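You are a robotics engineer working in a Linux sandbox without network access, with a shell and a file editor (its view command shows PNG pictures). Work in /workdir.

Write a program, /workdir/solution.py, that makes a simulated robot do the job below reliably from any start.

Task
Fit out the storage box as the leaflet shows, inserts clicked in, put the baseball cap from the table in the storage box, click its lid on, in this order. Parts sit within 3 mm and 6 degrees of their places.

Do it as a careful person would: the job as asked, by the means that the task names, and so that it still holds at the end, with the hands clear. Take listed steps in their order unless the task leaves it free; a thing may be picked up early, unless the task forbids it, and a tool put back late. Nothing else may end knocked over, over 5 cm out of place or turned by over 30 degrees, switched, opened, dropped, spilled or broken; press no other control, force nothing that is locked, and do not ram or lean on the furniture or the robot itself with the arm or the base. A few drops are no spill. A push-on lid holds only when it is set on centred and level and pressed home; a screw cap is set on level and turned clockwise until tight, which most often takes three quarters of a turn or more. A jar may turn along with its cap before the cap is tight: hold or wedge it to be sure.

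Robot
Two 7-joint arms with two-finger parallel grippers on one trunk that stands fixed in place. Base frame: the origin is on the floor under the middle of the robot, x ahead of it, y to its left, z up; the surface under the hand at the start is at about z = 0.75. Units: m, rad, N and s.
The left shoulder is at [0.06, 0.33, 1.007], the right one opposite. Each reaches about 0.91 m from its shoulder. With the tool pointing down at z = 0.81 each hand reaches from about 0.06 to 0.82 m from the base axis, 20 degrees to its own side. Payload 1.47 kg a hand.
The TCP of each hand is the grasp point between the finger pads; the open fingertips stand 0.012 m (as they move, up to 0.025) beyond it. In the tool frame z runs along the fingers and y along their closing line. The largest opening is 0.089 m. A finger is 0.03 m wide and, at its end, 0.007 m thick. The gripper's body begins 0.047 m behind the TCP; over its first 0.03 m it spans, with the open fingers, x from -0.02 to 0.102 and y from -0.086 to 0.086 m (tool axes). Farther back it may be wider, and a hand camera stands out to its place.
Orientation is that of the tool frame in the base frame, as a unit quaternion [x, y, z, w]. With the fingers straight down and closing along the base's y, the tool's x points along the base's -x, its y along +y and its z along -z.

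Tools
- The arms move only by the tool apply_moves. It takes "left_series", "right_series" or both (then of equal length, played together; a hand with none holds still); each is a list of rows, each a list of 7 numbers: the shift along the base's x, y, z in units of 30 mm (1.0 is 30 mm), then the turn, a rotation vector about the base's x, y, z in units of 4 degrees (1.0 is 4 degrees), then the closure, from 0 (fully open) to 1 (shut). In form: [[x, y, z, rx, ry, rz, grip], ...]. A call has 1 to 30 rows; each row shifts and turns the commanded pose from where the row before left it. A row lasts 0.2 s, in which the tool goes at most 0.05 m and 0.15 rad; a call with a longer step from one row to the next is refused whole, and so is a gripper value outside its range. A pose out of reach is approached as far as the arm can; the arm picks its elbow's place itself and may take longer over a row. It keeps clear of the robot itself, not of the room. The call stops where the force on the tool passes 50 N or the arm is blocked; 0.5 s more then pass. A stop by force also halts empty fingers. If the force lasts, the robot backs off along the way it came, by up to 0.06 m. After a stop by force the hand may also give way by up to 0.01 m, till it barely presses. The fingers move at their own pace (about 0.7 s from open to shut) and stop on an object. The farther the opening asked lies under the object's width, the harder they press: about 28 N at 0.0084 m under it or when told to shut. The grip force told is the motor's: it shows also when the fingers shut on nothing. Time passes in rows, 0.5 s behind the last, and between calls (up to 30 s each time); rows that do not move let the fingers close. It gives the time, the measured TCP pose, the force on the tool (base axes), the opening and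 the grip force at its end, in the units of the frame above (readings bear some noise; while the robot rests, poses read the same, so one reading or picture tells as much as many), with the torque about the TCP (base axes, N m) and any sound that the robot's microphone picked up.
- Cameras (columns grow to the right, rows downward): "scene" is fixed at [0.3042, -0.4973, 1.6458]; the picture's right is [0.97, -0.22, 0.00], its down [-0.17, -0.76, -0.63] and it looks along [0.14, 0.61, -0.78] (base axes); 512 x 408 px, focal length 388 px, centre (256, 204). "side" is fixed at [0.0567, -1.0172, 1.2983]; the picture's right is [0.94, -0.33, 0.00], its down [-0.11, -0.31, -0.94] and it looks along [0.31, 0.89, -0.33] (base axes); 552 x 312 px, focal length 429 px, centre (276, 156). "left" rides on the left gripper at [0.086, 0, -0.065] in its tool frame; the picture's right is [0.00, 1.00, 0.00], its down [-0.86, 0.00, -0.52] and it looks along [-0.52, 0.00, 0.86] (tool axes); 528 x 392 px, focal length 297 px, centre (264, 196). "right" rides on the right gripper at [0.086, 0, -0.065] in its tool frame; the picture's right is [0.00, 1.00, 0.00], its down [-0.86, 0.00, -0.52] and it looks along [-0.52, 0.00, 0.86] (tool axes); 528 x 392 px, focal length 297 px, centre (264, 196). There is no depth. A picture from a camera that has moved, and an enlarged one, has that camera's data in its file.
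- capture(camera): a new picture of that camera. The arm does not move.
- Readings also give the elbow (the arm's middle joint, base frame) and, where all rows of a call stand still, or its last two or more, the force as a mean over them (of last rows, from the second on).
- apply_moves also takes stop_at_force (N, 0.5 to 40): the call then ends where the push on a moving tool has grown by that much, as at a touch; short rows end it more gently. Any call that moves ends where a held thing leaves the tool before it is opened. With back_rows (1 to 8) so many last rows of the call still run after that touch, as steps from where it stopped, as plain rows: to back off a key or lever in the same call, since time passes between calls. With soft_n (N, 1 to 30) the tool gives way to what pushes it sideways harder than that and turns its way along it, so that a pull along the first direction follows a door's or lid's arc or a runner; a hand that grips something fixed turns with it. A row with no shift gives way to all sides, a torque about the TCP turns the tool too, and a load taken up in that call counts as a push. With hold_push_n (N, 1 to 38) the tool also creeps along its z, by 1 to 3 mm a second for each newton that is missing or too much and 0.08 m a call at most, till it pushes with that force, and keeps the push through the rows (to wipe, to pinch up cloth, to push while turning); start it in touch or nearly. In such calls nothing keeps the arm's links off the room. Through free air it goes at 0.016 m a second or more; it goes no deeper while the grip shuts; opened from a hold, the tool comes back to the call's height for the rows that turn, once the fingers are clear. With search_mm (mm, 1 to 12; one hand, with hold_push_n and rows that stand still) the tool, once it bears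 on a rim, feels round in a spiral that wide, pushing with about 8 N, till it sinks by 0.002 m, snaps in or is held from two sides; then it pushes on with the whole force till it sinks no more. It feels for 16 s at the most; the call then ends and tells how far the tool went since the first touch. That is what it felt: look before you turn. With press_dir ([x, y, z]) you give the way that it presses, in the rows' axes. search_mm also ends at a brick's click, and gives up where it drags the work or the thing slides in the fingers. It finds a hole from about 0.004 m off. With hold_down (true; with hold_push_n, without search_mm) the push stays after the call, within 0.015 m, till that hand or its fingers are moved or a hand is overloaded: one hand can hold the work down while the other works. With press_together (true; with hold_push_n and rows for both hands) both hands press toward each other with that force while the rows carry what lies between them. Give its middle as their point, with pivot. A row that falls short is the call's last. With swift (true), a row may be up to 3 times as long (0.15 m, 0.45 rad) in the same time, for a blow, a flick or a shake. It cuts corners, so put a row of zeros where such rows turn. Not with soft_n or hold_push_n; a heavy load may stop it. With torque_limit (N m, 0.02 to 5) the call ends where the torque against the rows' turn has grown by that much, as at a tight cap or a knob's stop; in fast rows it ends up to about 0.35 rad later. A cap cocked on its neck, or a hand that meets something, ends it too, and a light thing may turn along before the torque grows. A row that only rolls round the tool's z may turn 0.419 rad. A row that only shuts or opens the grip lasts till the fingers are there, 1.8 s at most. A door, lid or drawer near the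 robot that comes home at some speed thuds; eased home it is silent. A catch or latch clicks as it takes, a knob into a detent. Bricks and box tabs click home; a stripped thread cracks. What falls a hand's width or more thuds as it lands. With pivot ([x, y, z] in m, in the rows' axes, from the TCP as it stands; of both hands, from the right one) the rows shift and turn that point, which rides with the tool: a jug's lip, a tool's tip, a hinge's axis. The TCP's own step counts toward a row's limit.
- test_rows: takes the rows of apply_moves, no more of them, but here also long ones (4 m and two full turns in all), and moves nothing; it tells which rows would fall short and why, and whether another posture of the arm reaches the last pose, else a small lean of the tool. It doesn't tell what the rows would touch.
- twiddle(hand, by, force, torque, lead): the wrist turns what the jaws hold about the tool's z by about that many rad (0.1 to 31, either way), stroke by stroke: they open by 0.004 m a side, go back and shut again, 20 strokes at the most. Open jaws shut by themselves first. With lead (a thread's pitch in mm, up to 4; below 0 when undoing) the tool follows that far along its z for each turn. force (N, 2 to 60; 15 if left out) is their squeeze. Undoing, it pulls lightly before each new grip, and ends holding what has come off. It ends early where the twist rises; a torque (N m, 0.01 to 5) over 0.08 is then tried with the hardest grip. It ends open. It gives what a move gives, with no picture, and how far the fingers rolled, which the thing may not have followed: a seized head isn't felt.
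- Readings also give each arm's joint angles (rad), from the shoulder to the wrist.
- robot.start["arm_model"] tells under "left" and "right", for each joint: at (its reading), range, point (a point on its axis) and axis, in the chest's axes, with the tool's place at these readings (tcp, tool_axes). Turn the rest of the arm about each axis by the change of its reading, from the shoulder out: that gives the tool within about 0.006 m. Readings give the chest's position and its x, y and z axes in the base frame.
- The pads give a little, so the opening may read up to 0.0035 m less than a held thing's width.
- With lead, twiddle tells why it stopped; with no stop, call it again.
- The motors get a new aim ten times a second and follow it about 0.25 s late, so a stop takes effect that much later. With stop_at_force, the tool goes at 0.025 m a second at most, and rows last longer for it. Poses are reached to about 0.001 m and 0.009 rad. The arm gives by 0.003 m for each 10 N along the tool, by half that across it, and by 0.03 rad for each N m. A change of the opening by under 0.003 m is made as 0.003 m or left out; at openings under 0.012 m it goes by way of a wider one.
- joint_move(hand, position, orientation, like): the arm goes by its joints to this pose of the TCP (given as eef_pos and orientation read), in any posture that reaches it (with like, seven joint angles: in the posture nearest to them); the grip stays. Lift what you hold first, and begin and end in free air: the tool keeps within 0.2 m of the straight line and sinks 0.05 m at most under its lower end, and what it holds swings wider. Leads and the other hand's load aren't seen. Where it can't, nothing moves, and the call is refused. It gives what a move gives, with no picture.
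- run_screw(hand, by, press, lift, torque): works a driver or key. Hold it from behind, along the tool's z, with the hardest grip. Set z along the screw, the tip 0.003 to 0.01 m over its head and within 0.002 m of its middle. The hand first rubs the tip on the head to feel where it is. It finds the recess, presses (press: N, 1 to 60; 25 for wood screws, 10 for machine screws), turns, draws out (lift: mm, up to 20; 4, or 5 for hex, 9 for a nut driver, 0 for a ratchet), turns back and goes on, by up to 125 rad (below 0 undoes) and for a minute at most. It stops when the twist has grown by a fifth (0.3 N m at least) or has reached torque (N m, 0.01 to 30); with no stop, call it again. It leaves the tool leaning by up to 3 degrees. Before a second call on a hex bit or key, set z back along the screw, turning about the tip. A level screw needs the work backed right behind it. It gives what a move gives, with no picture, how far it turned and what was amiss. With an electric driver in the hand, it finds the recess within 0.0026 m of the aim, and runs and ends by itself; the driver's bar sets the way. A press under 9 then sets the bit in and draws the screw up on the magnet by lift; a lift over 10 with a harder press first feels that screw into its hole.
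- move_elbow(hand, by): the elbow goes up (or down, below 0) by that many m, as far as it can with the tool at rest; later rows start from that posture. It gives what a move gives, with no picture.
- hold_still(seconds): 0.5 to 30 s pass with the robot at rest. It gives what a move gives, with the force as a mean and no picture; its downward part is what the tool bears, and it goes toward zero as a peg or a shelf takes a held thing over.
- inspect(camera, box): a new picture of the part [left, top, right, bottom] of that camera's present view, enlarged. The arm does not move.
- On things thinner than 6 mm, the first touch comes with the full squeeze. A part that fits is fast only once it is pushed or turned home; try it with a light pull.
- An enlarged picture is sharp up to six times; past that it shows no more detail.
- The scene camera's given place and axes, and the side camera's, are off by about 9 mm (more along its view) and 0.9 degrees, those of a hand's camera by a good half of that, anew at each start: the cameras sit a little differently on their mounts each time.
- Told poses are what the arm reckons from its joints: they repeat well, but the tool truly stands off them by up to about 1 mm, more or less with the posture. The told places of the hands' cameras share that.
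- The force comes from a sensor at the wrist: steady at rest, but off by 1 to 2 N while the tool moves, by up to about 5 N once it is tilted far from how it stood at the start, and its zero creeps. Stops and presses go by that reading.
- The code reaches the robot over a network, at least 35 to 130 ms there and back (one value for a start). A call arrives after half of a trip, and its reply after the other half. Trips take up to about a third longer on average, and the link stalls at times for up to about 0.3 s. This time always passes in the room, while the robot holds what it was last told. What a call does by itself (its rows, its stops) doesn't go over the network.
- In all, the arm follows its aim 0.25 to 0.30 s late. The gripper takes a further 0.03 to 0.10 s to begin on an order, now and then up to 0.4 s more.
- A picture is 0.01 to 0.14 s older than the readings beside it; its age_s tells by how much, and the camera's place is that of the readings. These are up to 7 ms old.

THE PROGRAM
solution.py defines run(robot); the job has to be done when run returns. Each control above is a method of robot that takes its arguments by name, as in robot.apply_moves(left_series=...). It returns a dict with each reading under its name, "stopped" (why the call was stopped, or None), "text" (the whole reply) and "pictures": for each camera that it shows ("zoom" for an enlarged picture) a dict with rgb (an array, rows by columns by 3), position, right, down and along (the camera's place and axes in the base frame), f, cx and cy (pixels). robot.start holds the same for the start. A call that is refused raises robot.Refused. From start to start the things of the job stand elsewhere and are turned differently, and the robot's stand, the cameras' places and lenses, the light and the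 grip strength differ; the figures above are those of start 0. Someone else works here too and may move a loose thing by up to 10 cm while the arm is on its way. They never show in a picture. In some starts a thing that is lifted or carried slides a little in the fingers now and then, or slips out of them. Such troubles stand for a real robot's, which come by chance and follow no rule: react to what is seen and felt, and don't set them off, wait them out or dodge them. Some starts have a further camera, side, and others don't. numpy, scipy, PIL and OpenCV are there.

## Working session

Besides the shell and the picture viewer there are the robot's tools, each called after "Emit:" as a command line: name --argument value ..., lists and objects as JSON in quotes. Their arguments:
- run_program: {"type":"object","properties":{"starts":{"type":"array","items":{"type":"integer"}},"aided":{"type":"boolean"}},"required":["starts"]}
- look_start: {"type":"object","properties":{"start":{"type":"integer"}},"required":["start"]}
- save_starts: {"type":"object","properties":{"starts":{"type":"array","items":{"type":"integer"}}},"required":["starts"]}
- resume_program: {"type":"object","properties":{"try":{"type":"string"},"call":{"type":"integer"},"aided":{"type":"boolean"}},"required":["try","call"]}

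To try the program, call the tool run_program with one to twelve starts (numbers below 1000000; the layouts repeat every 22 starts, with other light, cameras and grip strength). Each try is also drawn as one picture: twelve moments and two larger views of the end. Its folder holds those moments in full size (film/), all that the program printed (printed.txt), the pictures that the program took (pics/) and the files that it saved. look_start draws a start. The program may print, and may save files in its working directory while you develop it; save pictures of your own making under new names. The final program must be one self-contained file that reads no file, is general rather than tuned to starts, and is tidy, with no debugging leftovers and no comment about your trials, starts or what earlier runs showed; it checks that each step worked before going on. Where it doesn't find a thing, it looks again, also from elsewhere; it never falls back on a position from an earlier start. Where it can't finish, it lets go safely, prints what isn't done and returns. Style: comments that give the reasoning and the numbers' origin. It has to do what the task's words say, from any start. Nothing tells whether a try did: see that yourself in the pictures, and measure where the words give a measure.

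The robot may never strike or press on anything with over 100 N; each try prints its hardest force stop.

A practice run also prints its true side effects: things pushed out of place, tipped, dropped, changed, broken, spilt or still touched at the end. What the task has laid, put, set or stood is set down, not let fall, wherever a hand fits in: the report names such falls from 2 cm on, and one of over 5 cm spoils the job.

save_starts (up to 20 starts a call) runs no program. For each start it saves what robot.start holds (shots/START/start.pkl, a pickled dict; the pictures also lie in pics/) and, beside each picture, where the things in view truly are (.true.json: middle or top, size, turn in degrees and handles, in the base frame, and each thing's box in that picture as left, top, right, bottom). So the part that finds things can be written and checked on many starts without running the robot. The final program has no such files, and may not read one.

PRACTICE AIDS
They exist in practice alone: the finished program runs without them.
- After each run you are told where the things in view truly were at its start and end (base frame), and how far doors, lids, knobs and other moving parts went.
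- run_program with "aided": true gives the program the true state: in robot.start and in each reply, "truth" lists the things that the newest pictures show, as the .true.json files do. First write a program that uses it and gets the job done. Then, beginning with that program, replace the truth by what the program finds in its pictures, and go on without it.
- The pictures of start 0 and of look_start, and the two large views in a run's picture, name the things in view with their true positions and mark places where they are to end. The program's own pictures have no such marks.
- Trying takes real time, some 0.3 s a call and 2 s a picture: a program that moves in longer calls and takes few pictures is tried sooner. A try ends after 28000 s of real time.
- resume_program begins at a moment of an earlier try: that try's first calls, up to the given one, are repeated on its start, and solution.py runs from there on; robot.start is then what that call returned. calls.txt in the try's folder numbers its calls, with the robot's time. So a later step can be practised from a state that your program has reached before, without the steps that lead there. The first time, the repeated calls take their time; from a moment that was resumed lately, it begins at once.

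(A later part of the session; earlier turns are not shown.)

```bash
cd /workdir && cat src/d_plan.py
```

```text
# ---------------------------------------------------------------- planning grips

@lru_cache(None)
def hand_points(gap):
    """Points all over the fingers, the gripper, its camera and the wrist, in the tool frame."""
    linkage = np.interp(gap, [0.004, 0.040, OPEN_GAP], [0.0586, 0.073, 0.086])
    body = np.array([[[-0.016, -linkage, -0.075], [0.016, linkage, -0.040]],
                     [[-0.037, -0.060, -0.160], [0.037, 0.060, -0.060]],
                     [[-0.057, -0.025, -0.135], [-0.037, 0.025, -0.100]],         # the box on its back
                     [[0.068, -0.018, -0.160], [0.104, 0.018, -0.047]],           # the camera on its stalk
                     [[-0.055, -0.055, -0.300], [0.055, 0.055, -0.160]]])
    grids = [np.meshgrid(*(np.linspace(a, b, int((b - a) / step) + 2) for a, b in zip(*block)))
             for blocks, step in ((finger_blocks(gap), 0.008), (body, 0.02)) for block in blocks]
    return np.concatenate([np.stack(grid, -1).reshape(-1, 3) for grid in grids])


class Ground:
    """Heights on a grid over the table: of the floor that parts may lie on, and of all that stands on it.
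    What clears them where it ends up also clears them on its way straight down."""
    CELL, CORNER, SHAPE = 0.002, np.array([0.0, -0.8]), (900, 560)
    MARGINS = (0.002, 0.005, 0.010, 0.020, 0.040)

    def __init__(self):
        self.floor = np.full(self.SHAPE, TABLE, np.float32)
        self.top = self.floor.copy()
        self.widened = {}

    def cells(self, points):
        cells = np.round((np.asarray(points)[..., :2] - self.CORNER) / self.CELL).astype(np.int32)
        return np.clip(cells, 0, np.array(self.SHAPE[::-1], np.int32) - 1)

    def cover(self, points):
        return cv2.fillConvexPoly(np.zeros(self.SHAPE, np.uint8), cv2.convexHull(self.cells(points)), 1) > 0

    def stand(self, points, top=None):
        """Enter a convex thing, as high all over as its highest point."""
        cover = self.cover(points)
        self.top[cover] = np.maximum(self.top[cover], points[:, 2].max() if top is None else top)

    def lay(self, points):
        """Enter a floor, in place of whatever was entered there before."""
        cover = self.cover(points)
        self.floor[cover] = self.top[cover] = points[:, 2].mean()

    def floor_at(self, points):
        return self.floor[tuple(self.cells(points).T[::-1])]

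    def depth(self, points, margin):
        """How far the points would have to rise to clear everything within a margin sideways."""
        if margin not in self.widened:
            size = 2 * round(margin / self.CELL) + 1
            self.widened[margin] = cv2.dilate(self.top, cv2.getStructuringElement(cv2.MORPH_ELLIPSE, (size, size)))
        return (self.widened[margin][tuple(self.cells(points).T[::-1])] - points[:, 2]).max()

    def room(self, points):
        """The widest of the margins by which the points stay clear of everything sideways; 0 if none."""
        return max(takewhile(lambda margin: self.depth(points, margin) < -0.0005, self.MARGINS), default=0.0)

    def over(self, poses, points):
        """A path through the poses' places, raised till the tool's points pass 2 cm over and beside everything.
        It stays as low as that allows, so that what slips out has no great way to fall."""
        heights = np.array([pose.t[2] + self.depth(pose(points), 0.020) + 0.020 for pose in poses])
        heights[[0, -1]] = np.maximum(heights[[0, -1]], [poses[0].t[2], poses[-1].t[2]])
        # The arm cuts corners, so it climbs a step early, and by 25 mm a step at most.
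        steps = np.abs(np.subtract.outer(*[np.arange(len(poses))] * 2))
        heights = (heights - 0.025 * np.maximum(steps - 1, 0)).max(axis=1)
        climb = np.arange(poses[0].t[2], heights[0] - 1e-4, 0.02)
        return [Pose(pose.R, (*pose.t[:2], z)) for pose, z in zip(poses[:1] * len(climb) + poses, np.r_[climb, heights])]

    def stance(self, part):
        """A level frame at the part's underside; its x runs along the part, if that has a length.
        The floor's height is surer than a picture's, unless the part is clearly propped up."""
        floor, underside = self.floor_at(part.pose.t), part.pose.t[2] - (0.010 if part.lying else part.kind.middle)
        yaw = bearing(part.pose.R[:, 2]) if part.lying else part.pose.yaw if part.kind in (Rest, Support) else 0.0
        return Pose.level(*part.pose.t[:2], floor if underside < floor + 0.003 else underside, yaw)


def chart_ground(board, box, cap, parts, fitted):
    """The ground with these things on it; `fitted` is the support's pose once it is in the box."""
    ground = Ground()
    ground.lay(board(BOARD_OUTLINE[0]))
    # The leaflet leans behind the box. It is given a wide berth, since it is not measured.
    ground.stand(box.t + np.array([[x, y, 0.4] for x in (0.24, 0.6) for y in (-0.17, 0.3)]))
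    ground.stand(box(rounded_rectangle(0.113, 0.180, 0.050, BOX_RIM)[0]))
    for inset, z in ((0.0, 0.075), (0.0035, 0.050), (0.007, 0.027), (0.011, BOX_FLOOR + PLATE)):      # its walls taper
        ground.lay(box(rounded_rectangle(0.105 - inset, 0.172 - inset, 0.040, z)[0]))
    if fitted is not None:
        for x in (-RIB_X, RIB_X):
            ground.stand(fitted([[x + side, y, RIB_TOP] for side in (-0.002, 0.002) for y in RIB_SPAN]))
        for centre in SOCKETS:
            ground.stand(fitted(circle(0.0137, SOCKET_TOP, centre)[0]))
        for centre in RING_PEGS + [(x, REST_SEAT[1]) for x in (-0.022, 0.022)]:
            ground.stand(fitted(circle(0.005, 0.0165, centre)[0]))
    if cap is not None:
        ground.stand(cap.outline, TABLE + 0.06)
    for part in parts:
        ground.stand(part.corners)
    return ground


class Grip:
    """One way to take a part, in the frame of its stance. The fingers' lowest corner is `clear` above the
    underside, the middle of their tips `ahead` of the point `at`; they come down `spare` wider than needed.
    seats: the part can go into the box like this. put_lean: the hand's lean for setting it down."""

    def __init__(self, part, facing, lean, clear, ahead=0.0, at=(0, 0), width=None, spare=0.016,
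                 seats=False, put_lean=None, cost=0.0):
        self.lean, self.seats, self.cost = lean, seats, cost + (spare < 0.01)
        self.put_lean = lean if put_lean is None else put_lean
        self.width = width or part.kind.width
        self.opening = self.width + spare
        R = hand(facing, lean)
        lowest = (block_corners(finger_blocks(self.width)) @ R[2]).min()
        reach = ahead - tip_depth(self.width) * np.sin(np.radians(lean))
        self.tool = Pose(R, reach * heading(facing) + [*at, clear - lowest])
        if part.lying:
            inside = Pose(axes_from(heading(0), -UP), 0.010 * UP)
        else:
            inside = Pose.level(0, 0, part.kind.middle, 0 if part.kind is Support else facing)
        self.held = self.tool.inverse() * (inside * OVER if part.upside_down else inside)


LEANS = (-10, 0, 10, 25, 40, 55)


def grips(part, level):
    """All ways of taking a part. The leans that seat it keep the camera and the gripper's back off the
    box's walls: 15 degrees across the box, 25 along it. Higher grips get the fingers over the board's edge."""
    for spare in (0.016, 0.008):
        def grip(*where, **how):
            return Grip(part, *where, spare=spare, **how)

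        if part.kind is Support:
            # By a rib, where its arch is high. The wrist can't roll to face the robot, so in the box the
            # hand faces the ribs' end.
            for x, y, facing, lean in product((-RIB_X, RIB_X), (0.040, 0.025, 0.055), (90, -90), (0, 15)):
                yield grip(facing, lean, 0.018, at=(x, y), seats=facing == 90, cost=40 * abs(y - 0.04) + lean / 50)
        elif part.kind is Rest:
            for facing, lean, clear in product((0, 180), (15,) + LEANS, (0.003, 0.0095)):
                yield grip(facing, lean, clear, seats=lean == 15, cost=200 * clear + abs(lean) / 40)
            for facing, lean, x in product((0, 180), LEANS, (-0.025, 0.025)):
                yield grip(facing, lean, 0.003, at=(x, 0), cost=5)
        elif part.kind is Ring:
            for facing, lean, clear in product(range(0, 360, 15), LEANS, (0.0015, 0.0055, 0.0095)):
                yield grip(facing, lean, clear, lean / 4 * MM, seats=level and lean == 25 and clear < 0.002,
                           cost=300 * clear + abs(lean - 20) / 40)
        elif part.upside_down:
            # Set down tilted by 50 degrees or more it falls on its side, and which way its top then points is known.
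            for facing, lean in product(range(0, 360, 15), (25, 35)):
                yield grip(facing, lean, 0.013, 0.005, put_lean=-25, cost=(35 - lean) / 20)
        elif not part.lying:
            # The lower 13 mm stay free for the socket, which is 9.4 mm deep.
            for facing, lean in product(range(0, 360, 15), LEANS):
                yield grip(facing, lean, 0.013, 0.005, seats=level and lean == 25, cost=abs(lean - 20) / 40)
        else:
            # A quarter turn about the closing line raises the end that the hand faces. Leaning back by more than
            # 25 degrees would put the camera on the table, forward by more than 65 the gripper's back.
            for facing in (0,) if part.sure else (0, 180):
                yield grip(facing, -25, 0.002, 0.003, put_lean=65)
            # Where that doesn't fit, it is first moved into the open, by its side or by its ends.
            for facing, lean, ahead, clear in product((0, 180), LEANS, (0, -0.008, 0.008), (0.002, 0.007)):
                yield grip(facing, lean, clear, ahead, cost=5 + 200 * clear + abs(lean) / 40)
                yield grip(facing + 90, lean, clear, ahead, width=0.030, cost=6 + 200 * clear + abs(lean) / 40)


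def free_grips(arm, part, ground, useful):
    """The grips that the arm can make without touching anything else, best first. If they are to be useful,
    only those that seat the part or turn it."""
    stance, rated = ground.stance(part), []
    # A picture tells the tilt only to some 7 degrees. Mostly it comes from lying half on the board.
    level = ground.floor_at(part.corners).max() <= ground.floor_at(part.t) and abs(part.pose.R[2, 2]) > 0.97
    for grip in grips(part, level):
        tool = stance * grip.tool
        if grip.seats or grip.put_lean != grip.lean or not useful:
            room = ground.room(tool(np.r_[hand_points(grip.opening), hand_points(grip.width)]))
            if room:
                rated.append((grip.cost + 0.008 / room + abs(arm.roll(tool)) / 120, grip, tool))
    for _, grip, tool in sorted(rated, key=lambda r: r[0]):
        if arm.reaches(tool) and arm.reaches(Pose(tool.R, (*tool.t[:2], TRAVEL))):
            yield grip


def settled(kind, pose, floor, sure):
    """How a part that is let go in this pose comes to rest on a floor."""
    axis = pose.R[:, 2]
    if Part(kind, pose).lying:
        return Part(kind, Pose(axes_from(axis * [1, 1, 0], UP), (*pose.t[:2], floor + 0.010)), sure=sure)
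    return Part(kind, Pose.level(*pose.t[:2], floor + kind.middle, pose.yaw), sure=sure)


def free_spot(arm, arms, part, grip, ground, nearest_x):
    """Where to set a part down in the open, so that the next grip stands it up or takes it to the box: the
    tool's pose and the part as it will lie there, or None. The spots lie where both arms (left first) reach."""
    kind, rated = part.kind, []
    for x, y, roll in product(np.arange(nearest_x, 0.62, 0.03), np.arange(-0.21, 0.22, 0.03),
                              range(-150, 151, 15 if kind is Support else 50)):
        R = hand(arm.azimuth(np.array([x, y, 0])) + roll, grip.put_lean) @ grip.held.R
        corners = kind.corners @ R.T
        footprint = np.concatenate([share * corners for share in np.linspace(0, 1, 6)]) * [1, 1, 0] + [x, y, 0]
        floors = ground.floor_at(np.r_[footprint, corners + 0.012 * unit(corners) + [x, y, 0]])
        # Small parts need a level floor; the support may lie over the board's edge.
        if kind is not Support and np.ptp(floors) > 0.001 or (floors == np.float32(TABLE + BOX_FLOOR + PLATE)).any():
            continue
        room = ground.room(footprint + (floors.max() + 0.002) * UP)
        if room > 0.005:
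            pose = Pose(R, (x, y, floors.max() - corners[:, 2].min()))
            rated.append((0.04 / room + 8 * np.hypot(x - 0.47, y) + abs(roll) / 120, pose, floors.max()))
    for _, pose, floor in sorted(rated, key=lambda r: r[0])[:300]:
        tool, after = pose * grip.held.inverse(), settled(kind, pose, floor, part.sure)
        if ground.room(tool(hand_points(grip.opening))) > 0.002 and arm.reaches(tool):
            if any(any(free_grips(other, after, ground, True)) for other in arms[:1 + after.lying]):
                return tool, after
    return None


# The lid has no handle and is wider than the jaws. It is pinched flat at its near left corner, where
# that stands out over the table's edge. It is hollow, so it sags in the fingers till its underside
# lies on the lower one's tip: 13 mm of hollow over 40 mm of finger are 17 degrees.
LID_PINCH, LID_SAG, LID_GAP = 0.040, 17, 0.012
LID_SEAT = 0.093              # its lower edge above the table when it lies on the box
SIDEWAYS = np.array([-1.3, 1.1, 0.05, 1.15, 1.4, 1.7, -0.7])      # the left arm's posture for a level hand there


def lid_grip(angle):
    """The tool in the lid's frame, its fingers level and turned that far from the lid's length towards the robot's right."""
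    half_x, half_y, radius = LID_SIZE
    along = heading(90 - angle)
    corner = np.array([radius - half_x, radius - half_y, LID_TOP / 2])
    return Pose(np.c_[np.cross(UP, along), UP, along], corner + (LID_PINCH - radius - tip_depth(LID_GAP)) * along)


def plan_lid(arm, lid, box, edge):
    """Where to slide the lid, and the grip on it, so that the arm is neither stretched at the table's edge
    nor folded up at the box. Sliding it over 6 cm away from the robot would bring it near the leaflet."""
    rated = []
    for angle, slide in product(range(15, 76, 5), (0, 0.03, -0.03, 0.06, -0.06)):
        grip = lid_grip(angle)
        low = (lid * grip)(hand_points(0.045))
        outward = edge + 0.008 - low[low[:, 2] < TABLE + 0.004, 1].min()
        place = lid.shifted([slide, max(outward, 0), 0])
        if place.t[1] > edge - 0.035 or slide > 0 and place.t[0] > box.t[0] + 0.01:      # it would tip off
            continue
        pick, put = place * grip, (box * grip).shifted(0.13 * UP)
        back = -pick.R[:, 2]
        for spare in (0.035, 0.015):
            out = spare * heading(arm.azimuth(pick((0, 0, -0.25))))
            postures = [SIDEWAYS]
            for pose in (pick.shifted(out), pick.shifted(0.05 * back + out), pick.shifted(0.26 * UP),
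                         put, put.shifted(-0.06 * put.R[:, 2])):
                postures.append(arm.chain.solve(pose, postures[-1]))
                if postures[-1] is None:
                    break
            else:
                folded = max(0, postures[-1][3] - 2.7)
                rated.append((8 * folded + abs(angle - 35) / 40 + 10 * abs(slide) + 0.02 / spare, place, grip))
                break
    if not rated:
        raise Trouble("the arm can't both take the lid where it lies and reach the box with it")
    return min(rated, key=lambda r: r[0])[1:]


def way_out(arm, corners, cap, box):
    """The shortest level shift that draws the lifted support out from under the cap and stays off the box."""
    def hull(points):
        return cv2.convexHull(points[:, :2].astype(np.float32))

    def meets(points, outline):
        return cv2.intersectConvexConvex(hull(points), hull(outline))[0] > 0

    walls = box(rounded_rectangle(0.110, 0.177, 0.050, 0)[0])
    for distance, direction in product(np.arange(0, 0.17, 0.02), range(0, 360, 15)):
        by = distance * heading(direction)
        if not meets(corners + by, cap.outline) and not (distance and meets(np.r_[corners + by / 8, corners + by], walls)):
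            if not distance or arm.reaches(arm.pose.shifted(by)):
                return by
    return np.zeros(3)
```

```bash
cd /workdir && sed -n 1,290p src/e_job.py
```

```text
# ---------------------------------------------------------------- the job

# Points that the cameras are held over, from this height, when a thing is looked for. Together the views
# take in all of the table that the arms reach.
LOOKOUTS = [np.array([x, y, TABLE]) for x, y in ((0.42, -0.36), (0.45, -0.12), (0.35, -0.55), (0.70, -0.25), (0.50, 0.0),
                                                 (0.58, 0.30), (0.72, 0.05), (0.32, 0.15), (0.50, 0.62))]
LOOKOUT_HEIGHT = 0.42
PARKED = {"left": Pose(hand(30, 20), (0.42, 0.55, 1.02)), "right": Pose(hand(-40, 20), (0.36, -0.58, 1.02))}
INSERTS = [(Rest, REST_SEAT)] + [(Ring, peg) for peg in RING_PEGS] + [(Capsule, socket) for socket in SOCKETS]
PLAY = 0.004                  # of the support in the box, each way
TRIES = 7
FIRM = 46                     # N: push fits take up to 45, and the robot stops itself at 50


class Job:
    """What is known of the things on the table, and the steps of the job."""

    def __init__(self, robot):
        readings = dict(robot.start, stopped=None)
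        self.robot = robot
        self.left, self.right = Arm(robot, "left", readings), Arm(robot, "right", readings)
        self.arm = self.left                      # the one at work
        self.board = self.box = self.cap = self.support = None
        self.loose, self.seated = [], []          # parts seen lying about; (kind, seat) of those that are home
        self.fitted = False                       # whether the support is in the box
        self.mishap = None                        # where the hand was when something last went wrong
        self.let_go = None                        # how to get the hand safely off what it is working on

    # ----- looking

    def use(self, arm):
        """Get the other arm out of this one's way."""
        other = self.right if arm is self.left else self.left
        if apart(other.pose.t, PARKED[other.side].t) > 0.02:
            other.travel(PARKED[other.side], within=0.01)
        self.arm = arm
        return arm

    def arm_near(self, point):
        """Both arms see the middle of the table; there the one at work goes on."""
        return self.left if point[1] > 0.1 else self.right if point[1] < -0.25 else self.arm

    def look_at(self, point, distance, arm=None):
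        """A view of a point on the table, from as nearly straight above as the arm allows."""
        arm = self.use(arm or self.arm_near(point))
        point = np.array([*point[:2], TABLE])
        poses = (looking_at(point, distance, facing, slant)
                 for slant in (0, -15, 15, -30, 30, 45) for facing in (0, arm.azimuth(point)))
        pose = next((pose for pose in poses if arm.reaches(pose, 2.8)), PARKED[arm.side])
        arm.travel(pose.shifted(max(0, TRAVEL - 0.06 - pose.t[2]) * UP))
        return arm.look()

    def search(self, name, finder, near, distance, arm=None):
        """Find a thing, first where it should be and then from each lookout, and measure it from straight above."""
        lookouts = [(point, LOOKOUT_HEIGHT) for point in sorted(LOOKOUTS, key=lambda p: apart(p, near))]
        for point, height in [(near, distance), (near, LOOKOUT_HEIGHT + 0.03)] + lookouts:
            for _ in range(3):
                found = finder(self.look_at(point, height, arm))
                if found is None:
                    break
                if height == distance and apart(found.t, point) < 0.03:
                    return found
                point, height = found.t, distance
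        raise Trouble(f"the {name} is nowhere to be seen")

    def likeliest(self, point):
        """Where to look first for a thing last seen at this point: under the hand, if it has just been lost."""
        mishap, self.mishap = self.mishap, None
        return point if mishap is None else mishap

    def on_table(self, points):
        """Which points are neither on the leaflet, whose drawings look like the parts, nor beyond the table's near edge."""
        x, y = np.moveaxis(points[..., :2], -1, 0)
        behind_box = (x > self.box.t[0] + 0.19) & (y > self.box.t[1] - 0.17) if self.box else (x > self.board.t[0] + 0.38)
        return (x > 0.15) & (y < 0.8) & ~behind_box

    def at_seat(self, kind, seat):
        # Round parts go in with the hand along the box; the rest's flat sides make it face across.
        return self.support * Pose.level(*seat, PLATE + kind.middle, 0 if kind is Rest else 90)

    def note_parts(self, view):
        """Enter the loose parts that a view shows, and give them. Those that are gone from it are struck out."""
        seen = [part for kind in (Rest, Ring, Capsule) for part in find_parts(kind, view) if self.on_table(part.t)
                and not any(kind is part.kind and apart(part.t, self.at_seat(kind, seat).t) < 0.012 for kind, seat in self.seated)]
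        for new, old in product(seen, self.loose):
            if old.sure and new.kind is old.kind and apart(old.t, new.t) < 0.025:
                new.follow(old)
        self.loose = seen + [old for old in self.loose if old.shows_in(view) or not view.shows(old.corners).all()
                             if all(new.kind is not old.kind or apart(old.t, new.t) > 0.02 for new in seen)]
        return seen

    def note_support(self, pose):
        self.support = Pose.level(*pose.t, pose.yaw)
        if self.fitted:
            # The box's own lines are too faint to better the 4 mm that the support can be off its middle.
            self.box = Pose.level(*pose.t[:2], TABLE, wrap(pose.yaw + 90, 180) - 90)

    def track_support(self, view):
        """Follow the support's small shifts; tells whether it was seen about where it was."""
        pose, share, count = fit_pose([view], self.support, support_contours, [0.003, 0.003, 0.001, 0.2, 0.2, 1], (8, 4, 2, 2))
        if share < 0.55 or count < 40:
            return False
        self.note_support(pose)
        return True

    def locate_support(self, near):
        pose = self.search("crown support", find_support, near, 0.36, self.left)
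        self.note_support(pose)
        return Part(Support, pose)

    def locate_box(self):
        if self.fitted:
            self.locate_support(self.support.t)
        else:
            self.box = self.search("box", lambda view: find_clear(view, BOX_LINES, TABLE), self.box.t, 0.38, self.left)

    def locate_cap(self, near):
        self.cap = self.search("cap", lambda view: find_cap(view, self.on_table), near, 0.36, self.left)

    def seek(self, kind):
        """A loose part of this kind, freshly measured."""
        if kind is Support:
            return self.locate_support(self.likeliest(self.support.t))
        known = [part for part in self.loose if part.kind is kind]
        near = self.likeliest(max(known, key=lambda part: (part.sure, part.t[1])).t if known else self.board.t)

        def finder(view):
            seen = [part for part in self.note_parts(view) if part.kind is kind]
            return min(seen, key=lambda part: apart(part.t, near), default=None)

        return self.search(kind.name, finder, near, 0.25)

    def survey(self):
        """Calibrate both hand cameras and find everything but the lid."""
        views = []
        for arm, points in ((self.right, LOOKOUTS[:4]), (self.left, LOOKOUTS[4:])):
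            self.use(arm)
            shots = []
            for point in points:
                arm.travel(looking_at(point, LOOKOUT_HEIGHT, 0))
                shots.append((arm.picture(), arm.pose.t))
                if len(shots) > 1 and calibrate(arm.eye, [picture for picture, _ in shots]):
                    break
            else:
                raise Trouble(f"the {arm.side} camera doesn't show its fingers clearly")
            balance(arm.eye, shots[-1][0])
            views += [View(picture, arm.eye, tcp) for picture, tcp in shots]
        self.board = find_board(views) or self.search("board", lambda view: find_board([view]), LOOKOUTS[1], LOOKOUT_HEIGHT)
        # The closer looks begin from what these views show, or else from beside the board.
        beside = Pose(None, self.board.t + [0.2, 0.3, 0])
        self.support = next(filter(None, map(find_support, views[::-1])), self.board)
        self.box = find_clear(views[-1], BOX_LINES, TABLE) or beside
        self.locate_box()
        for view in views:
            self.note_parts(view)
        self.locate_cap(next(filter(None, (find_cap(view, self.on_table) for view in views[::-1])), beside).t)

    def ground(self):
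        seated = [Part(kind, self.at_seat(kind, seat)) for kind, seat in self.seated]
        return chart_ground(self.board, self.box, self.cap, self.loose + seated, self.support if self.fitted else None)

    # ----- taking, carrying and setting down

    def reach_down(self, arm, target, ground, within=0.003):
        """Come down to a pose: briskly while there is room all round, feeling the way where there isn't."""
        tight = ground.depth(target(hand_points(round(arm.gap, 3))), 0.010) + 0.010
        arm.travel(target.shifted(max(0, tight) * UP), within)
        if tight > 0:
            arm.move(target, 0.005, within, guard=8)

    def pick(self, arm, part, grip, ground):
        """Take a part and lift it clear. Gives its pose in the tool's frame."""
        self.use(arm).open_to(grip.opening)
        self.reach_down(arm, (ground.stance(part) * grip.tool).shifted(0.05 * UP), ground)
        view = arm.look()
        seen = Part.fitted(part.kind, view, [part.pose], [0.005] * 3 + [5] * 3, (10, 5, 2, 2))
        if seen.share < 0.6 or apart(seen.t, part.t) > 0.012:
            # A part that leans on something may fit badly and still be there.
            if seen.share > 0.6 or not part.shows_in(view):
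                raise Trouble(f"the {part.kind.name} is no longer where it was")
            seen = part
        tool = ground.stance(seen) * grip.tool
        arm.move(tool.shifted(0.035 * UP), 0.01, 0.0015)
        arm.move(tool, 0.004, 0.001, guard=8)
        arm.open_to(grip.width - SQUEEZE)
        if not arm.gripping:
            raise Trouble(f"the fingers missed the {part.kind.name}")
        self.let_go = lambda: self.set_down(arm, part.kind, grip.held, tool, grip.opening, ground)
        arm.shift(0.03 * UP, 0.006)
        if part.kind is Support:
            arm.shift(way_out(arm, seen.corners, self.cap, self.box))
        return grip.held

    def carry(self, arm, kind, held, target, ground):
        """Carry a part to above a pose: low over the table if the arm can keep to that line, else by the joints."""
        points = np.r_[hand_points(kind.width), held(kind.corners), held(0.5 * kind.corners)]
        path = ground.over(arm.line_to(target, 0.03), points)
        if arm.can_follow(path):
            arm.follow(path)
        else:
            arm.travel(Pose(target.R, (*target.t[:2], max(TRAVEL, path[-1].t[2]))))
        arm.move(path[-1], 0.012, 0.002)

    def set_down(self, arm, kind, held, tool, opening, ground):
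        """Carry a part to where it stands with the tool about at this pose, lower it till it does, and let go."""
        self.carry(arm, kind, held, tool.shifted(0.03 * UP), ground)
        arm.move(tool.shifted(0.012 * UP), 0.005, 0.0015, guard=6)
        arm.touch(0.024)
        self.release(arm, opening)

    def release(self, arm, opening):
        self.let_go = None
        arm.open_to(opening)
        arm.shift(0.045 * UP, 0.006)

    def set_aside(self, part, ground):
        """Put a part down in the open, turned if need be, a step nearer to how the left hand has to take it."""
        arms = [self.left, self.right]
        for useful, arm in product((True, False), sorted(arms, key=lambda arm: arm is not self.arm)):
            for grip in islice(free_grips(arm, part, ground, useful), 4):
                spot = free_spot(arm, arms, part, grip, ground, self.board.t[0] - 0.06)
                if spot:
                    self.set_down(arm, part.kind, self.pick(arm, part, grip, ground), spot[0], grip.opening, ground)
                    if part.kind is Support:
                        self.support = spot[1].pose
                    else:
                        self.loose.append(spot[1])
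                    self.mishap = spot[1].t
                    arm.open_to(OPEN_GAP)
                    return True
        return False

    def fetch(self, kind):
        """Get a part of this kind into the left hand, held as it has to go in. Gives its pose in the tool's frame."""
        for _ in range(5):
            part = self.seek(kind)
            self.loose = [other for other in self.loose if other is not part]
            ground = self.ground()
            grip = next((grip for grip in free_grips(self.left, part, ground, True) if grip.seats), None)
            if grip:
                return self.pick(self.left, part, grip, ground)
            if not self.set_aside(part, ground):
                # What is in the way may have been moved since it was seen.
                self.loose += [part] * (kind is not Support)
                self.locate_box()
                self.locate_cap(self.cap.t)
                raise Trouble(f"neither hand can get at the {kind.name}")
        raise Trouble(f"the {kind.name} won't lie so that it can be taken")

    def in_hand(self, view, kind, held):
        """Where a part really sits in the left hand; as it was believed to, if the view doesn't tell."""
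        tool = self.left.pose
        guesses = [tool * held.nudged(np.multiply(kind.slide, [k, k, 0, 0, 0, 0])) for k in (0, -1.5, 1.5)]
        part = Part.fitted(kind, view, guesses, kind.slide, (10, 5, 2, 2), kind.held_contours)
        return tool.inverse() * part.pose if part.share > 0.5 else held

    def fingertips_on(self, point, R, gap):
        """Set the fingertips' lowest edge on a point. Tells whether something was there, within 5 mm of its height."""
        left = self.left
        left.open_to(gap)
        tool = Pose(R, point - R @ [-0.012 if R[2, 0] > 0.1 else 0, 0, tip_depth(gap)])
        left.travel(tool.shifted(0.03 * UP))
        left.move(tool.shifted(0.014 * UP), 0.005, 0.0008, guard=6)
        return left.touch(0.020) and left.pose.t[2] < tool.t[2] + 0.005

    # ----- the inserts

    def place_support(self):
        left = self.left
        if self.mishap is not None:
            self.locate_box()
        held = self.fetch(Support)
        goal = self.box.shifted(BOX_FLOOR * UP)
        self.carry(left, Support, held, (goal * held.inverse()).shifted(0.115 * UP), self.ground())
        tool = goal * self.in_hand(left.look(), Support, held).inverse()
        left.move(tool.shifted(0.115 * UP), within=0.001)
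        left.move(tool.shifted(0.016 * UP), 0.005, 0.001, guard=4)
        if not left.touch(0.030):
            raise Trouble("the support meets no floor")
        # Opened any wider, the gripper's linkage would meet the box's wall.
        self.release(left, 0.011)
        left.rise()
        left.open_to(OPEN_GAP)
        support = self.locate_support(goal.t)
        if apart(support.t, goal.t) > 0.015 or support.pose.tilt > 3 or abs(wrap(support.pose.yaw - goal.yaw)) > 5:
            raise Trouble("the support doesn't lie flat on the box's floor")
        self.fitted = True
        self.note_support(support.pose)
```

```bash
cd /workdir && sed -n 290,570p src/e_job.py; cat dev2.py; cat build.py; cat tv.sh
```

```text
        self.note_support(support.pose)
        # The cap may have lain on the support and been drawn along.
        self.locate_cap(self.cap.t)

    def insert(self, kind, seat):
        left = self.left
        held = self.fetch(kind)

        def aim(height):
            return (self.at_seat(kind, seat) * held.inverse()).shifted(height * UP)

        self.carry(left, kind, held, aim(0.11), self.ground())
        view = left.look()
        held = self.in_hand(view, kind, held)
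        if not self.track_support(view):
            raise Trouble("the support is no longer where it was")
        left.snapped = False
        # Pegs and sockets take a part from 2 mm off. One that has slid unseen is off the way the hand faces.
        for shift in (0, 0.003, -0.003):
            left.move(aim(0.025), 0.012, 0.0015)
            view = left.look()
            held = self.in_hand(view, kind, held)
            self.track_support(view)
            left.move(aim(0.018).shifted(shift * self.at_seat(kind, seat).R[:, 0]), 0.004, 0.0006)
            if left.touch(0.026) and left.pose.t[2] < aim(0.006).t[2]:
                break
        else:
            raise Trouble(f"the {kind.name} doesn't go into its seat")
        # A firm push would slide it in the grip, so that is left to the fingertips.
        left.press(6)
        home = Pose.level(*(left.pose * held).t[:2], self.at_seat(kind, seat).t[2])
        self.release(left, kind.width + 0.005)
        if not self.fingertips_on(home((0, 0, kind.middle)), hand(facing_of(left.pose.R), 15), max(0, kind.width - 0.026)):
            raise Trouble(f"the {kind.name} is not felt in its seat")
        if not left.snapped:
            left.press(10 if kind is Rest else FIRM)       # the rest only sits on its pegs
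        left.shift(0.03 * UP)
        if kind is not Rest and not left.snapped:
            self.loose.append(Part(kind, home * OVER, sure=kind is Capsule))
            raise Trouble(f"the {kind.name} doesn't click in this way up")
        self.seated.append((kind, seat))
        left.rise()
        left.open_to(OPEN_GAP)

    def check_inserts(self):
        """Look that all are still home, and fit again any that has been knocked out."""
        self.locate_box()
        view = self.left.look()
        for kind, seat in INSERTS:
            part = Part.fitted(kind, view, [self.at_seat(kind, seat)], [0.002] * 3 + [1] * 3, (3, 2, 2))
            print("check", kind.name, part.share, part.t - self.at_seat(kind, seat).t, part.shows_in(view))
            if (kind, seat) in self.seated and part.share < 0.4 and not part.shows_in(view):
                self.seated.remove((kind, seat))
        for kind, seat in INSERTS:
            if (kind, seat) not in self.seated:
                self.insert(kind, seat)

    def centre_support(self):
        """The support can slide PLAY each way from the box's middle, more than the 3 mm allowed, and the clear
        walls can't be seen well enough to centre it. So it is held by a ring and pushed till the box slides
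        along with it, and then drawn back by its play; first across the box, then along it."""
        left = self.left
        ring = Part(Ring, self.at_seat(Ring, RING_PEGS[0]))
        grip = Grip(ring, self.box.yaw + 90, 25, 0.003, 0.006, spare=0.010)
        tool = grip.tool.shifted(ring.t - Ring.middle * UP)
        left.open_to(grip.opening)
        self.reach_down(left, tool, self.ground(), 0.001)
        left.open_to(grip.width - SQUEEZE)
        if not left.gripping:
            raise Trouble("the fingers missed the ring")
        for way in self.box.R.T[:2]:
            start = left.pose
            for distance in (2 * PLAY + 0.002, PLAY + 0.002):
                left.move(start.shifted(distance * way), 0.002, 0.0006)
                left.look()
        self.release(left, grip.opening)
        left.rise()
        left.open_to(OPEN_GAP)
        self.locate_box()

    # ----- the cap

    def put_cap(self):
        left = self.left
        self.locate_cap(self.likeliest(self.cap.t))
        facing = wrap(self.cap.yaw, 180)
        if apart(self.cap.pinch, self.box.t) < 0.12:          # the hand fits into the box only lengthwise
            facing = self.box.yaw + 90

        def pinching(R):
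            return Pose(R, (self.cap.pinch - R @ [0, 0, tip_depth(0)]) * [1, 1, 0] + (TABLE + 0.024) * UP)

        R = next((R for R in (hand(facing, lean) for lean in (25, 35, 45, 10)) if left.reaches(pinching(R))), None)
        if R is None:
            raise Trouble("the cap is out of reach")
        left.open_to(0.06)
        self.reach_down(left, pinching(R).shifted(0.08 * UP), self.ground())
        again = find_cap(left.look(), self.on_table)
        if again is None or apart(again.pinch, self.cap.pinch) > 0.05:
            raise Trouble("the cap is no longer where it was")
        self.cap.pinch = again.pinch
        tool = pinching(R)
        left.move(Pose(R, (*tool.t[:2], left.pose.t[2])), 0.005, guard=8)
        left.touch(left.pose.t[2] - tool.t[2] + 0.01)
        left.open_to(0)
        print("cap pinch", left.pose.t, left.gap, left.read("grasp_force"))
        if not left.gripping:
            raise Trouble("the fingers caught no cloth")

        def put_back():
            left.move(Pose(R, (*tool.t[:2], left.pose.t[2])), 0.012)
            left.move(tool.shifted(0.035 * UP), 0.012)
            self.release(left, 0.04)

        self.let_go = put_back
        # Pinched at the flower it hangs 155 mm. Its back lands first, and is left lying as the hand draws
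        # the brim's way; that spreads it along the box.
        left.shift((TABLE + 0.29 - left.pose.t[2]) * UP, 0.012)
        back = 1 if abs(wrap(self.cap.yaw - facing)) < 90 else -1
        for y, z in ((0.04, 0.29), (0.04, 0.18), (0.008, 0.13), (-0.017, 0.10), (-0.017, 0.075)):
            left.move(Pose(hand(self.box.yaw + 90, 25), self.box((0, back * y, z))), 0.012)
            if z > 0.2 and not self.track_support(left.look()):
                print("support not tracked under the cap")
        self.release(left, 0.04)
        left.rise()
        left.open_to(OPEN_GAP)
        view = self.look_at(self.box.t, 0.43, left)
        self.track_support(view)
        cap = find_cap(view, self.on_table, TABLE + BOX_RIM)
        if cap:
            print("cap in box", np.abs(self.box.inverse()(cap.outline)[:, :2]).max(axis=0))
        if cap is None or (np.abs(self.box.inverse()(cap.outline)[:, :2]) > [0.109, 0.176]).any():
            raise Trouble("the cap is not all inside the box")

    # ----- the lid

    def drag_lid(self, point, by):
        """Drag the lid with the fingertips on this point of its top."""
        left = self.left
        self.fingertips_on(point, hand(left.azimuth(point), 15), 0.06)
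        left.shift(-0.002 * UP)
        left.shift(by, 0.005, settle=1)
        left.shift(0.04 * UP)
        left.open_to(OPEN_GAP)

    def lay_lid(self):
        left = self.left
        near = self.box.t + [-0.05, 0.3, 0]
        for _ in range(4):
            lid = self.search("lid", lambda view: find_clear(view, LID_LINES, TABLE), near, 0.36, left)
            edge = find_table_edge(left.look(), lid)
            if edge is None:
                raise Trouble("the table's edge is not seen beside the lid")
            place, grip = plan_lid(left, lid, self.box, edge)
            print("lid", lid.t, lid.yaw, edge, place.t - lid.t, 90 - bearing(grip.R[:, 2]))
            if apart(place.t, lid.t) < 0.004:
                break
            # Drawn from behind its middle, it follows straight.
            by = place.t - lid.t + [0, 0.003, 0]
            self.drag_lid(lid.t + LID_TOP * UP - 0.03 * unit(by), by)
            near = place.t
        else:
            raise Trouble("the lid won't slide out over the table's edge")
        tool = lid * grip
        back = -0.06 * tool.R[:, 2]
        left.open_to(0.045)
        left.rise()
        left.repose(tool.shifted(back + 0.21 * UP), SIDEWAYS)
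        self.let_go = self.leave_lid
        left.move(tool.shifted(back + 0.03 * UP), 0.012)
        left.move(tool.shifted(back), 0.005, 0.001, guard=8)
        left.move(tool, 0.005, 0.001, guard=6)
        left.open_to(0)
        print("lid pinch", left.gap)
        if not 0.010 < left.gap < 0.019:
            raise Trouble("the fingers missed the lid")
        left.shift(0.25 * UP, 0.008)
        # Its far corner is set on the rim first, and the lid then lowered about that corner, till the
        # gripper's body is just above the rim.
        seat = (self.box * grip).shifted(LID_SEAT * UP)
        span = ((rounded_rectangle(*LID_SIZE, 0)[0] - grip.t) @ grip.R[:, 2]).max()

        def hinged(angle):
            angle = np.radians(angle)
            return seat.shifted(span * np.sin(angle) * UP + (0.006 + span * (1 - np.cos(angle))) * seat.R[:, 2])

        left.move(hinged(LID_SAG).shifted(0.05 * UP), 0.015, 0.001)
        for angle in np.linspace(LID_SAG, np.degrees(np.arcsin(0.036 / span)), 4):
            left.move(hinged(angle), 0.005, 0.001, guard=6)
        self.leave_lid()

    def leave_lid(self):
        """Draw the level fingers off the lid, sinking so that it slides down the lower one, and turn the hand down again."""
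        left, self.let_go = self.left, None
        back = -left.pose.R[:, 2]
        left.open_to(max(0.022, left.gap))
        left.shift(0.044 * back - 0.008 * UP, 0.003)
        left.shift(0.031 * back, 0.004)
        left.rise(TRAVEL + 0.07)
        left.travel(looking_at(self.box.t, 0.43, 0))
        left.open_to(OPEN_GAP)

    def lid_on_box(self):
        view = self.look_at(self.box.t, 0.43, self.left)
        self.track_support(view)
        lids = (find_clear(view, LID_LINES, TABLE + LID_SEAT + riding) for riding in (0, 0.007))
        return next((lid for lid in lids if lid and apart(lid.t, self.box.t) < 0.15), None)

    def close_lid(self):
        left = self.left
        if self.lid_on_box() is None:
            self.lay_lid()
        for _ in range(6):
            lid = self.lid_on_box()
            if lid is None:
                raise Trouble("the lid is not seen on the box")
            print("lid on box", lid.t - self.box.t, lid.yaw - self.box.yaw)
            # Dragged at one end, it turns about the other.
            end = max(([0, y, LID_TOP] for y in (-0.11, 0.11)), key=lambda end: apart(lid(end), self.box(end)))
            if apart(lid(end), self.box(end)) < 0.006:
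                break
            self.drag_lid(lid(end), (self.box(end) - lid(end)) * [1, 1, 0])
        left.snapped = False
        if not self.fingertips_on(self.box((0, 0, LID_SEAT + LID_TOP)), hand(left.azimuth(lid.t)), 0):
            raise Trouble("the lid doesn't lie down on the rim")
        left.press(FIRM)
        left.shift(0.03 * UP)
        if not left.snapped:
            raise Trouble("the lid doesn't click")
        left.rise(TRAVEL + 0.1)

    # ----- going through them

    def recover(self):
        """Set down what is held, and get the hand up and open."""
        arm, self.mishap = self.arm, self.arm.pose.t
        let_go, self.let_go = self.let_go, None
        if let_go and (arm.gripping or let_go == self.leave_lid):
            let_go()
            self.mishap = arm.pose.t
        arm.open_to(arm.gap + 0.006)
        arm.rise()
        arm.open_to(OPEN_GAP)

    def attempt(self, name, step):
        for _ in range(TRIES):
            try:
                step()
                return True
            except (Trouble, self.robot.Refused) as trouble:
                print(f"{name}: {trouble}")
            for _ in range(2):
                try:
                    self.recover()
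                    break
                except (Trouble, self.robot.Refused) as trouble:
                    print(f"{name}, letting go: {trouble}")
        return False

    def steps(self):
        return [("looking over the table", self.survey),
                ("laying in the crown support", self.place_support),
                *((f"fitting a {kind.name}", partial(self.insert, kind, seat)) for kind, seat in INSERTS),
                ("checking the inserts", self.check_inserts),
                ("centring the crown support", self.centre_support),
                ("putting in the cap", self.put_cap),
                ("clicking the lid on", self.close_lid)]


def run(robot):
    job = Job(robot)
    steps = job.steps()
    for k, (name, step) in enumerate(steps):
        if not job.attempt(name, step):
            print("Not done: " + "; ".join(name for name, _ in steps[k:]))
            return
    print("The box is fitted out, the cap is in it and the lid is clicked on.")

# ======== development wrapper
import pickle,traceback,time,builtins
np.set_printoptions(precision=4,suppress=True,linewidth=200)
LOG=[];TRACE=[];STATES={};STACK=[];N=[0];TRUTH={};T=[0.]
def tr(*a): TRACE.append('%4d %6.1f %s%s'%(N[0],T[0],'  '*len(STACK),' '.join(map(str,a))))
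def print(*a): tr('PRINT',*a);builtins.print(*a)
def short(x):
    if isinstance(x,Pose): return 'P(%s yaw %.1f tilt %.1f)'%(x.t,x.yaw,x.tilt)
    if isinstance(x,Part): return '%s%s%.2f%s'%(x.kind.__name__,short(x.pose),x.share,' sure'*int(x.sure))
    if isinstance(x,Cap): return 'Cap(%s pinch %s yaw %.0f)'%(x.t,x.pinch,x.yaw)
    if isinstance(x,Arm): return x.side
    if isinstance(x,Grip): return 'Grip(lean %s face %.0f open %.3f seats %s)'%(x.lean,facing_of(x.tool.R),x.opening,x.seats)
    if isinstance(x,type): return x.__name__
    if isinstance(x,(list,tuple)): return '['+' '.join(short(y) for y in x)+']'
    if isinstance(x,float): return '%.4f'%x
    if isinstance(x,(View,Ground,Job)) or callable(x): return '.'
    return str(x)
class Spy:
    def __init__(s,r): s.r=r;s.start=r.start;s.Refused=r.Refused
    def __getattr__(s,n):
        def f(**k):
            N[0]+=1;a=getattr(s.r,n)(**k);T[0]=a.get('time_s',T[0])
            if n not in('capture','inspect','test_rows'):
                h=k.get('hand') or ('left' if 'left_series' in k else 'right');rows=k.get(h+'_series',[])
                o=[l[:160] for l in a['text'].split('\n') if l and not l.startswith(('left_','right_','left j','right j','chest','time','stopped'))]
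                tr('.',h[0],n[:5],len(rows),np.array(a[h+'_eef_pos']),'F',np.round(a[h+'_ft_force'],1),'g',a[h+'_finger_gap'],a[h+'_grasp_force'],(a['stopped'] or '')[:110],o or '')
            s.last=a;return a
        return f
def _picture(self):
    a=self.robot.capture(camera=self.side);c=dict(a['pictures'][self.side]);tt=[t for t in a.get('truth') or [] if 'centre' in t]
    LOG.append(dict(c,cam=self.side,tag='/'.join(STACK),call=N[0],read={'truth':tt},last={k:v for k,v in self.readings.items() if k not in('pictures','text','arm_model','truth')},eye=(self.eye.mount.R,self.eye.mount.t,self.eye.white)))
    ch=[]
    for t in tt:
        key=(t['name'],tuple(t['centre']),t.get('yaw'),t.get('tilt'))
        old=TRUTH.setdefault(t['name'],[])
        if not any(np.linalg.norm(np.subtract(o[1],key[1]))<.0016 and abs((o[2] or 0)-(key[2] or 0))<2 for o in old[-2:]): old.append(key);ch.append('%s %s y%s t%s'%(t['name'][-7:],t['centre'],t.get('yaw'),t.get('tilt',t.get('top_z'))))
    tr('PIC',len(LOG)-1,self.side,'; '.join(ch));return c
Arm.picture=_picture
def spy(cls,n):
    f=getattr(cls,n)
    def g(self,*a,**k):
        tr('>',n,*map(short,a));STACK.append(n)
        try: r=f(self,*a,**k)
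        finally: STACK.pop()
        if r is not None and not isinstance(r,(View,Ground)): tr('<',n,short(r))
        return r
    setattr(cls,n,g)
for n,f in list(vars(Job).items()):
    if callable(f) and n not in('__init__','attempt','steps','on_table','arm_near','use','ground','at_seat','note_support','likeliest'): spy(Job,n)
for n in('touch','press','repose'): spy(Arm,n)
def plain(x):
    if isinstance(x,Pose): return ('Pose',x.R.tolist(),x.t.tolist())
    if isinstance(x,Part): return ('Part',x.kind.__name__,plain(x.pose),bool(x.sure))
    if isinstance(x,Cap): return ('Cap',x.outline.tolist(),x.pinch.tolist(),float(x.yaw))
    if isinstance(x,Arm): return ('Arm',plain(x.eye.mount),x.eye.white.tolist(),x.closure)
    if isinstance(x,type): return ('kind',x.__name__)
    if isinstance(x,np.ndarray): return ('arr',x.tolist())
    if isinstance(x,(list,tuple)): return (type(x).__name__,[plain(y) for y in x])
    return ('v',float(x) if isinstance(x,np.floating) else x)
def rich(p,old=None):
    k=p[0]
    if k=='Pose': return Pose(*p[1:])
    if k=='Part': return Part(globals()[p[1]],rich(p[2]),sure=len(p)>3 and p[3])
    if k=='Cap': return Cap(np.array(p[1]),np.array(p[2]),p[3])
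    if k=='Arm': old.eye.mount=rich(p[1]);old.eye.white=np.array(p[2]);old.closure=p[3];return old
    if k=='kind': return globals()[p[1]]
    if k=='arr': return np.array(p[1])
    if k in('list','tuple'): return getattr(builtins,k)(rich(y) for y in p[1])
    return p[1]
RESUME=None
_run=run;_steps=Job.steps;_attempt=Job.attempt
def steps(self):
    s=_steps(self);self.k=0
    if RESUME:
        self.k,N[0],st=RESUME
        for n,p in st.items(): setattr(self,n,rich(p,getattr(self,n,None)))
    return s[self.k:]
def attempt(self,name,*a,**k):
    STATES[self.k]=(self.k,N[0],{n:plain(v) for n,v in vars(self).items() if n not in('robot','let_go','k','arm')});tr('==== step',self.k,name);self.k+=1
    return _attempt(self,name,*a,**k)
Job.steps=steps;Job.attempt=attempt
def run(robot):
    t0=time.process_time()
    try: _run(Spy(robot))
    except Exception: print(traceback.format_exc()[-900:])
    tr('cpu %.0f'%(time.process_time()-t0))
    open('trace.txt','w').write('\n'.join(TRACE)+'\n');pickle.dump(dict(log=LOG,states=STATES),open('log.pkl','wb'))
# build.py            -> final; build.py dev [run step] [patch.py] -> with trace wrapper (resuming at that step of that run)
import sys,glob,pickle
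s=''.join(open(f).read() for f in sorted(glob.glob('/workdir/src/*.py')))
a=sys.argv[1:]
if a:
    for p in [x for x in a if x.endswith('.py')]: s+='\n'+open(p).read();a.remove(p)
    s+=open('/workdir/dev2.py').read()
if len(a)>1:
    st=pickle.load(open(glob.glob(f'/workdir/runs/{a[1]}*/log.pkl')[0],'rb'))['states'][int(a[2])]
    s+='\nRESUME=%r\n'%(st,);print('resume at call',st[1])
open('/workdir/solution.py','w').write(s)
compile(s,'solution.py','exec')
#!/bin/bash
# tv.sh RUN from to [all]: trace lines between calls
f=$(ls runs/$1*/trace.txt | head -1)
if [ -z "$4" ]; then awk -v a=$2 -v b=$3 '$1>=a && $1<=b' $f | grep -v -E '^ *[0-9]+ +[0-9.]+ +(\. |> (note_parts|look_at|search|track_support|in_hand|locate_)|< (note_parts|search|fetch))' | sed -E 's/ +/ /g' | cut -c1-${W:-170}
else awk -v a=$2 -v b=$3 '$1>=a && $1<=b' $f | sed -E 's/ +/ /g' | cut -c1-${W:-170}; fi
```

```bash
cd /workdir && ls runs | tail -12; grep -h "posture" runs/02[5-9]*/trace.txt runs/030*/trace.txt | sed -E 's/ +/ /g' | cut -c1-330 | head -12; cat exp/p2.py
```

```text
022_start0
023_start0
024_start1
025_start1
025_start2
025_start5
025_start9
026_start2
027_start2
028_start9
029_start9
030_start9
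 202 291.8 . l apply 8 [0.4596 0.3015 0.8096] F [-0.1 0.2 0.5] g 0.0472 0.0 ["left hand out of reach, approached as far as the arm can: row 2 (row 2: the arm can't take that pose from this posture; short by 0.004 m and 0.0 rad)"]
 203 292.8 . l apply 7 [0.459 0.301 0.8051] F [0. 0.6 0.6] g 0.0472 0.1 ["left hand out of reach, approached as far as the arm can: row 2 (row 2: the arm can't take that pose from this posture; short by 0.003 m and 0.0 rad)"]
 204 293.8 . l apply 6 [0.4586 0.3013 0.8034] F [-0.3 0.5 0.5] g 0.0472 0.2 ["left hand out of reach, approached as far as the arm can: row 2 (row 2: the arm can't take that pose from this posture; short by 0.005 m and 0.0 rad)"]
 206 295.6 . l apply 8 [0.4585 0.3013 0.8034] F [-0.3 0.6 0.7] g 0.0531 0.1 ["left hand out of reach, approached as far as the arm can: row 1 (row 1: the arm can't take that pose from this posture; short by 0.02 m and 0.0 rad)"]
 274 377.9 PRINT TEST left hand would fall short: row 8, 9, 10, 11, 12, 13, 14, 15 (row 8: the arm is stretched; short by 0.009 m and 0.0 rad; no clear posture reaches the last pose from here)
 195 0.0 PRINT stuck [0.4587 0.3013 0.8034] [-0.656 -0.003 0.703 2.836 -0.101 -0.117 0.14 ] [0.1119 0.3271 1.3 ] ["left hand out of reach, approached as far as the arm can: row 2 (row 2: the arm can't take that pose from this posture; short by 0.005 m and 0.0 rad)"]
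 198 296.5 . l apply 3 [0.4586 0.3011 0.8024] F [-0.5 0.6 0.2] g 0.0472 0.1 ["left hand out of reach, approached as far as the arm can: row 1 (row 1: the arm can't take that pose from this posture; short by 0.005 m and 0.017 rad)"]
 198 296.5 PRINT 0.79 [0.4586 0.3011 0.8024] [-0.653 0.002 0.702 2.836 -0.087 -0.119 0.126] [0.113 0.328 1.3 ] ["left hand out of reach, approached as far as the arm can: row 1 (row 1: the arm can't take that pose from this posture; short by 0.005 m and 0.017 rad"]
def _x(self):
    left=self.left;J=lambda t:print(t,left.pose.t,left.read('joint angles'),[l[50:130] for l in left.readings['text'].split('\n') if 'reach' in l],left.readings['time_s'])
    left.closure=1-left.gap/OPEN_GAP
    def untwist():
        j=left.read('joint angles');like=[j[0]+j[2],j[1],0,j[3],0,j[5],j[6]+j[4]];P=left.pose
        left.note(self.robot.joint_move(hand='left',position=list(P.t),like=like,orientation=list(Rotation.from_matrix(P.R).as_quat())));J('untw')
    untwist()
    T=Pose(hand(0,25),(.4596,.3004,.79))
    rng=np.random.default_rng(1)
    for z in (.79,.808,.81,.809,.80,.79,.812,.811,.805,.80,.79,.81,.81,.80,.79):
        left.follow(left.line_to(Pose(T.R,(*T.t[:2]+rng.normal(size=2)*.001,z)),.002));J(z)
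        if 'posture' in left.readings['text']: untwist()
    left.rise();J('up')
Job.steps=lambda self:[0]*5+[('x',partial(_x,self))]
TRIES=1
```

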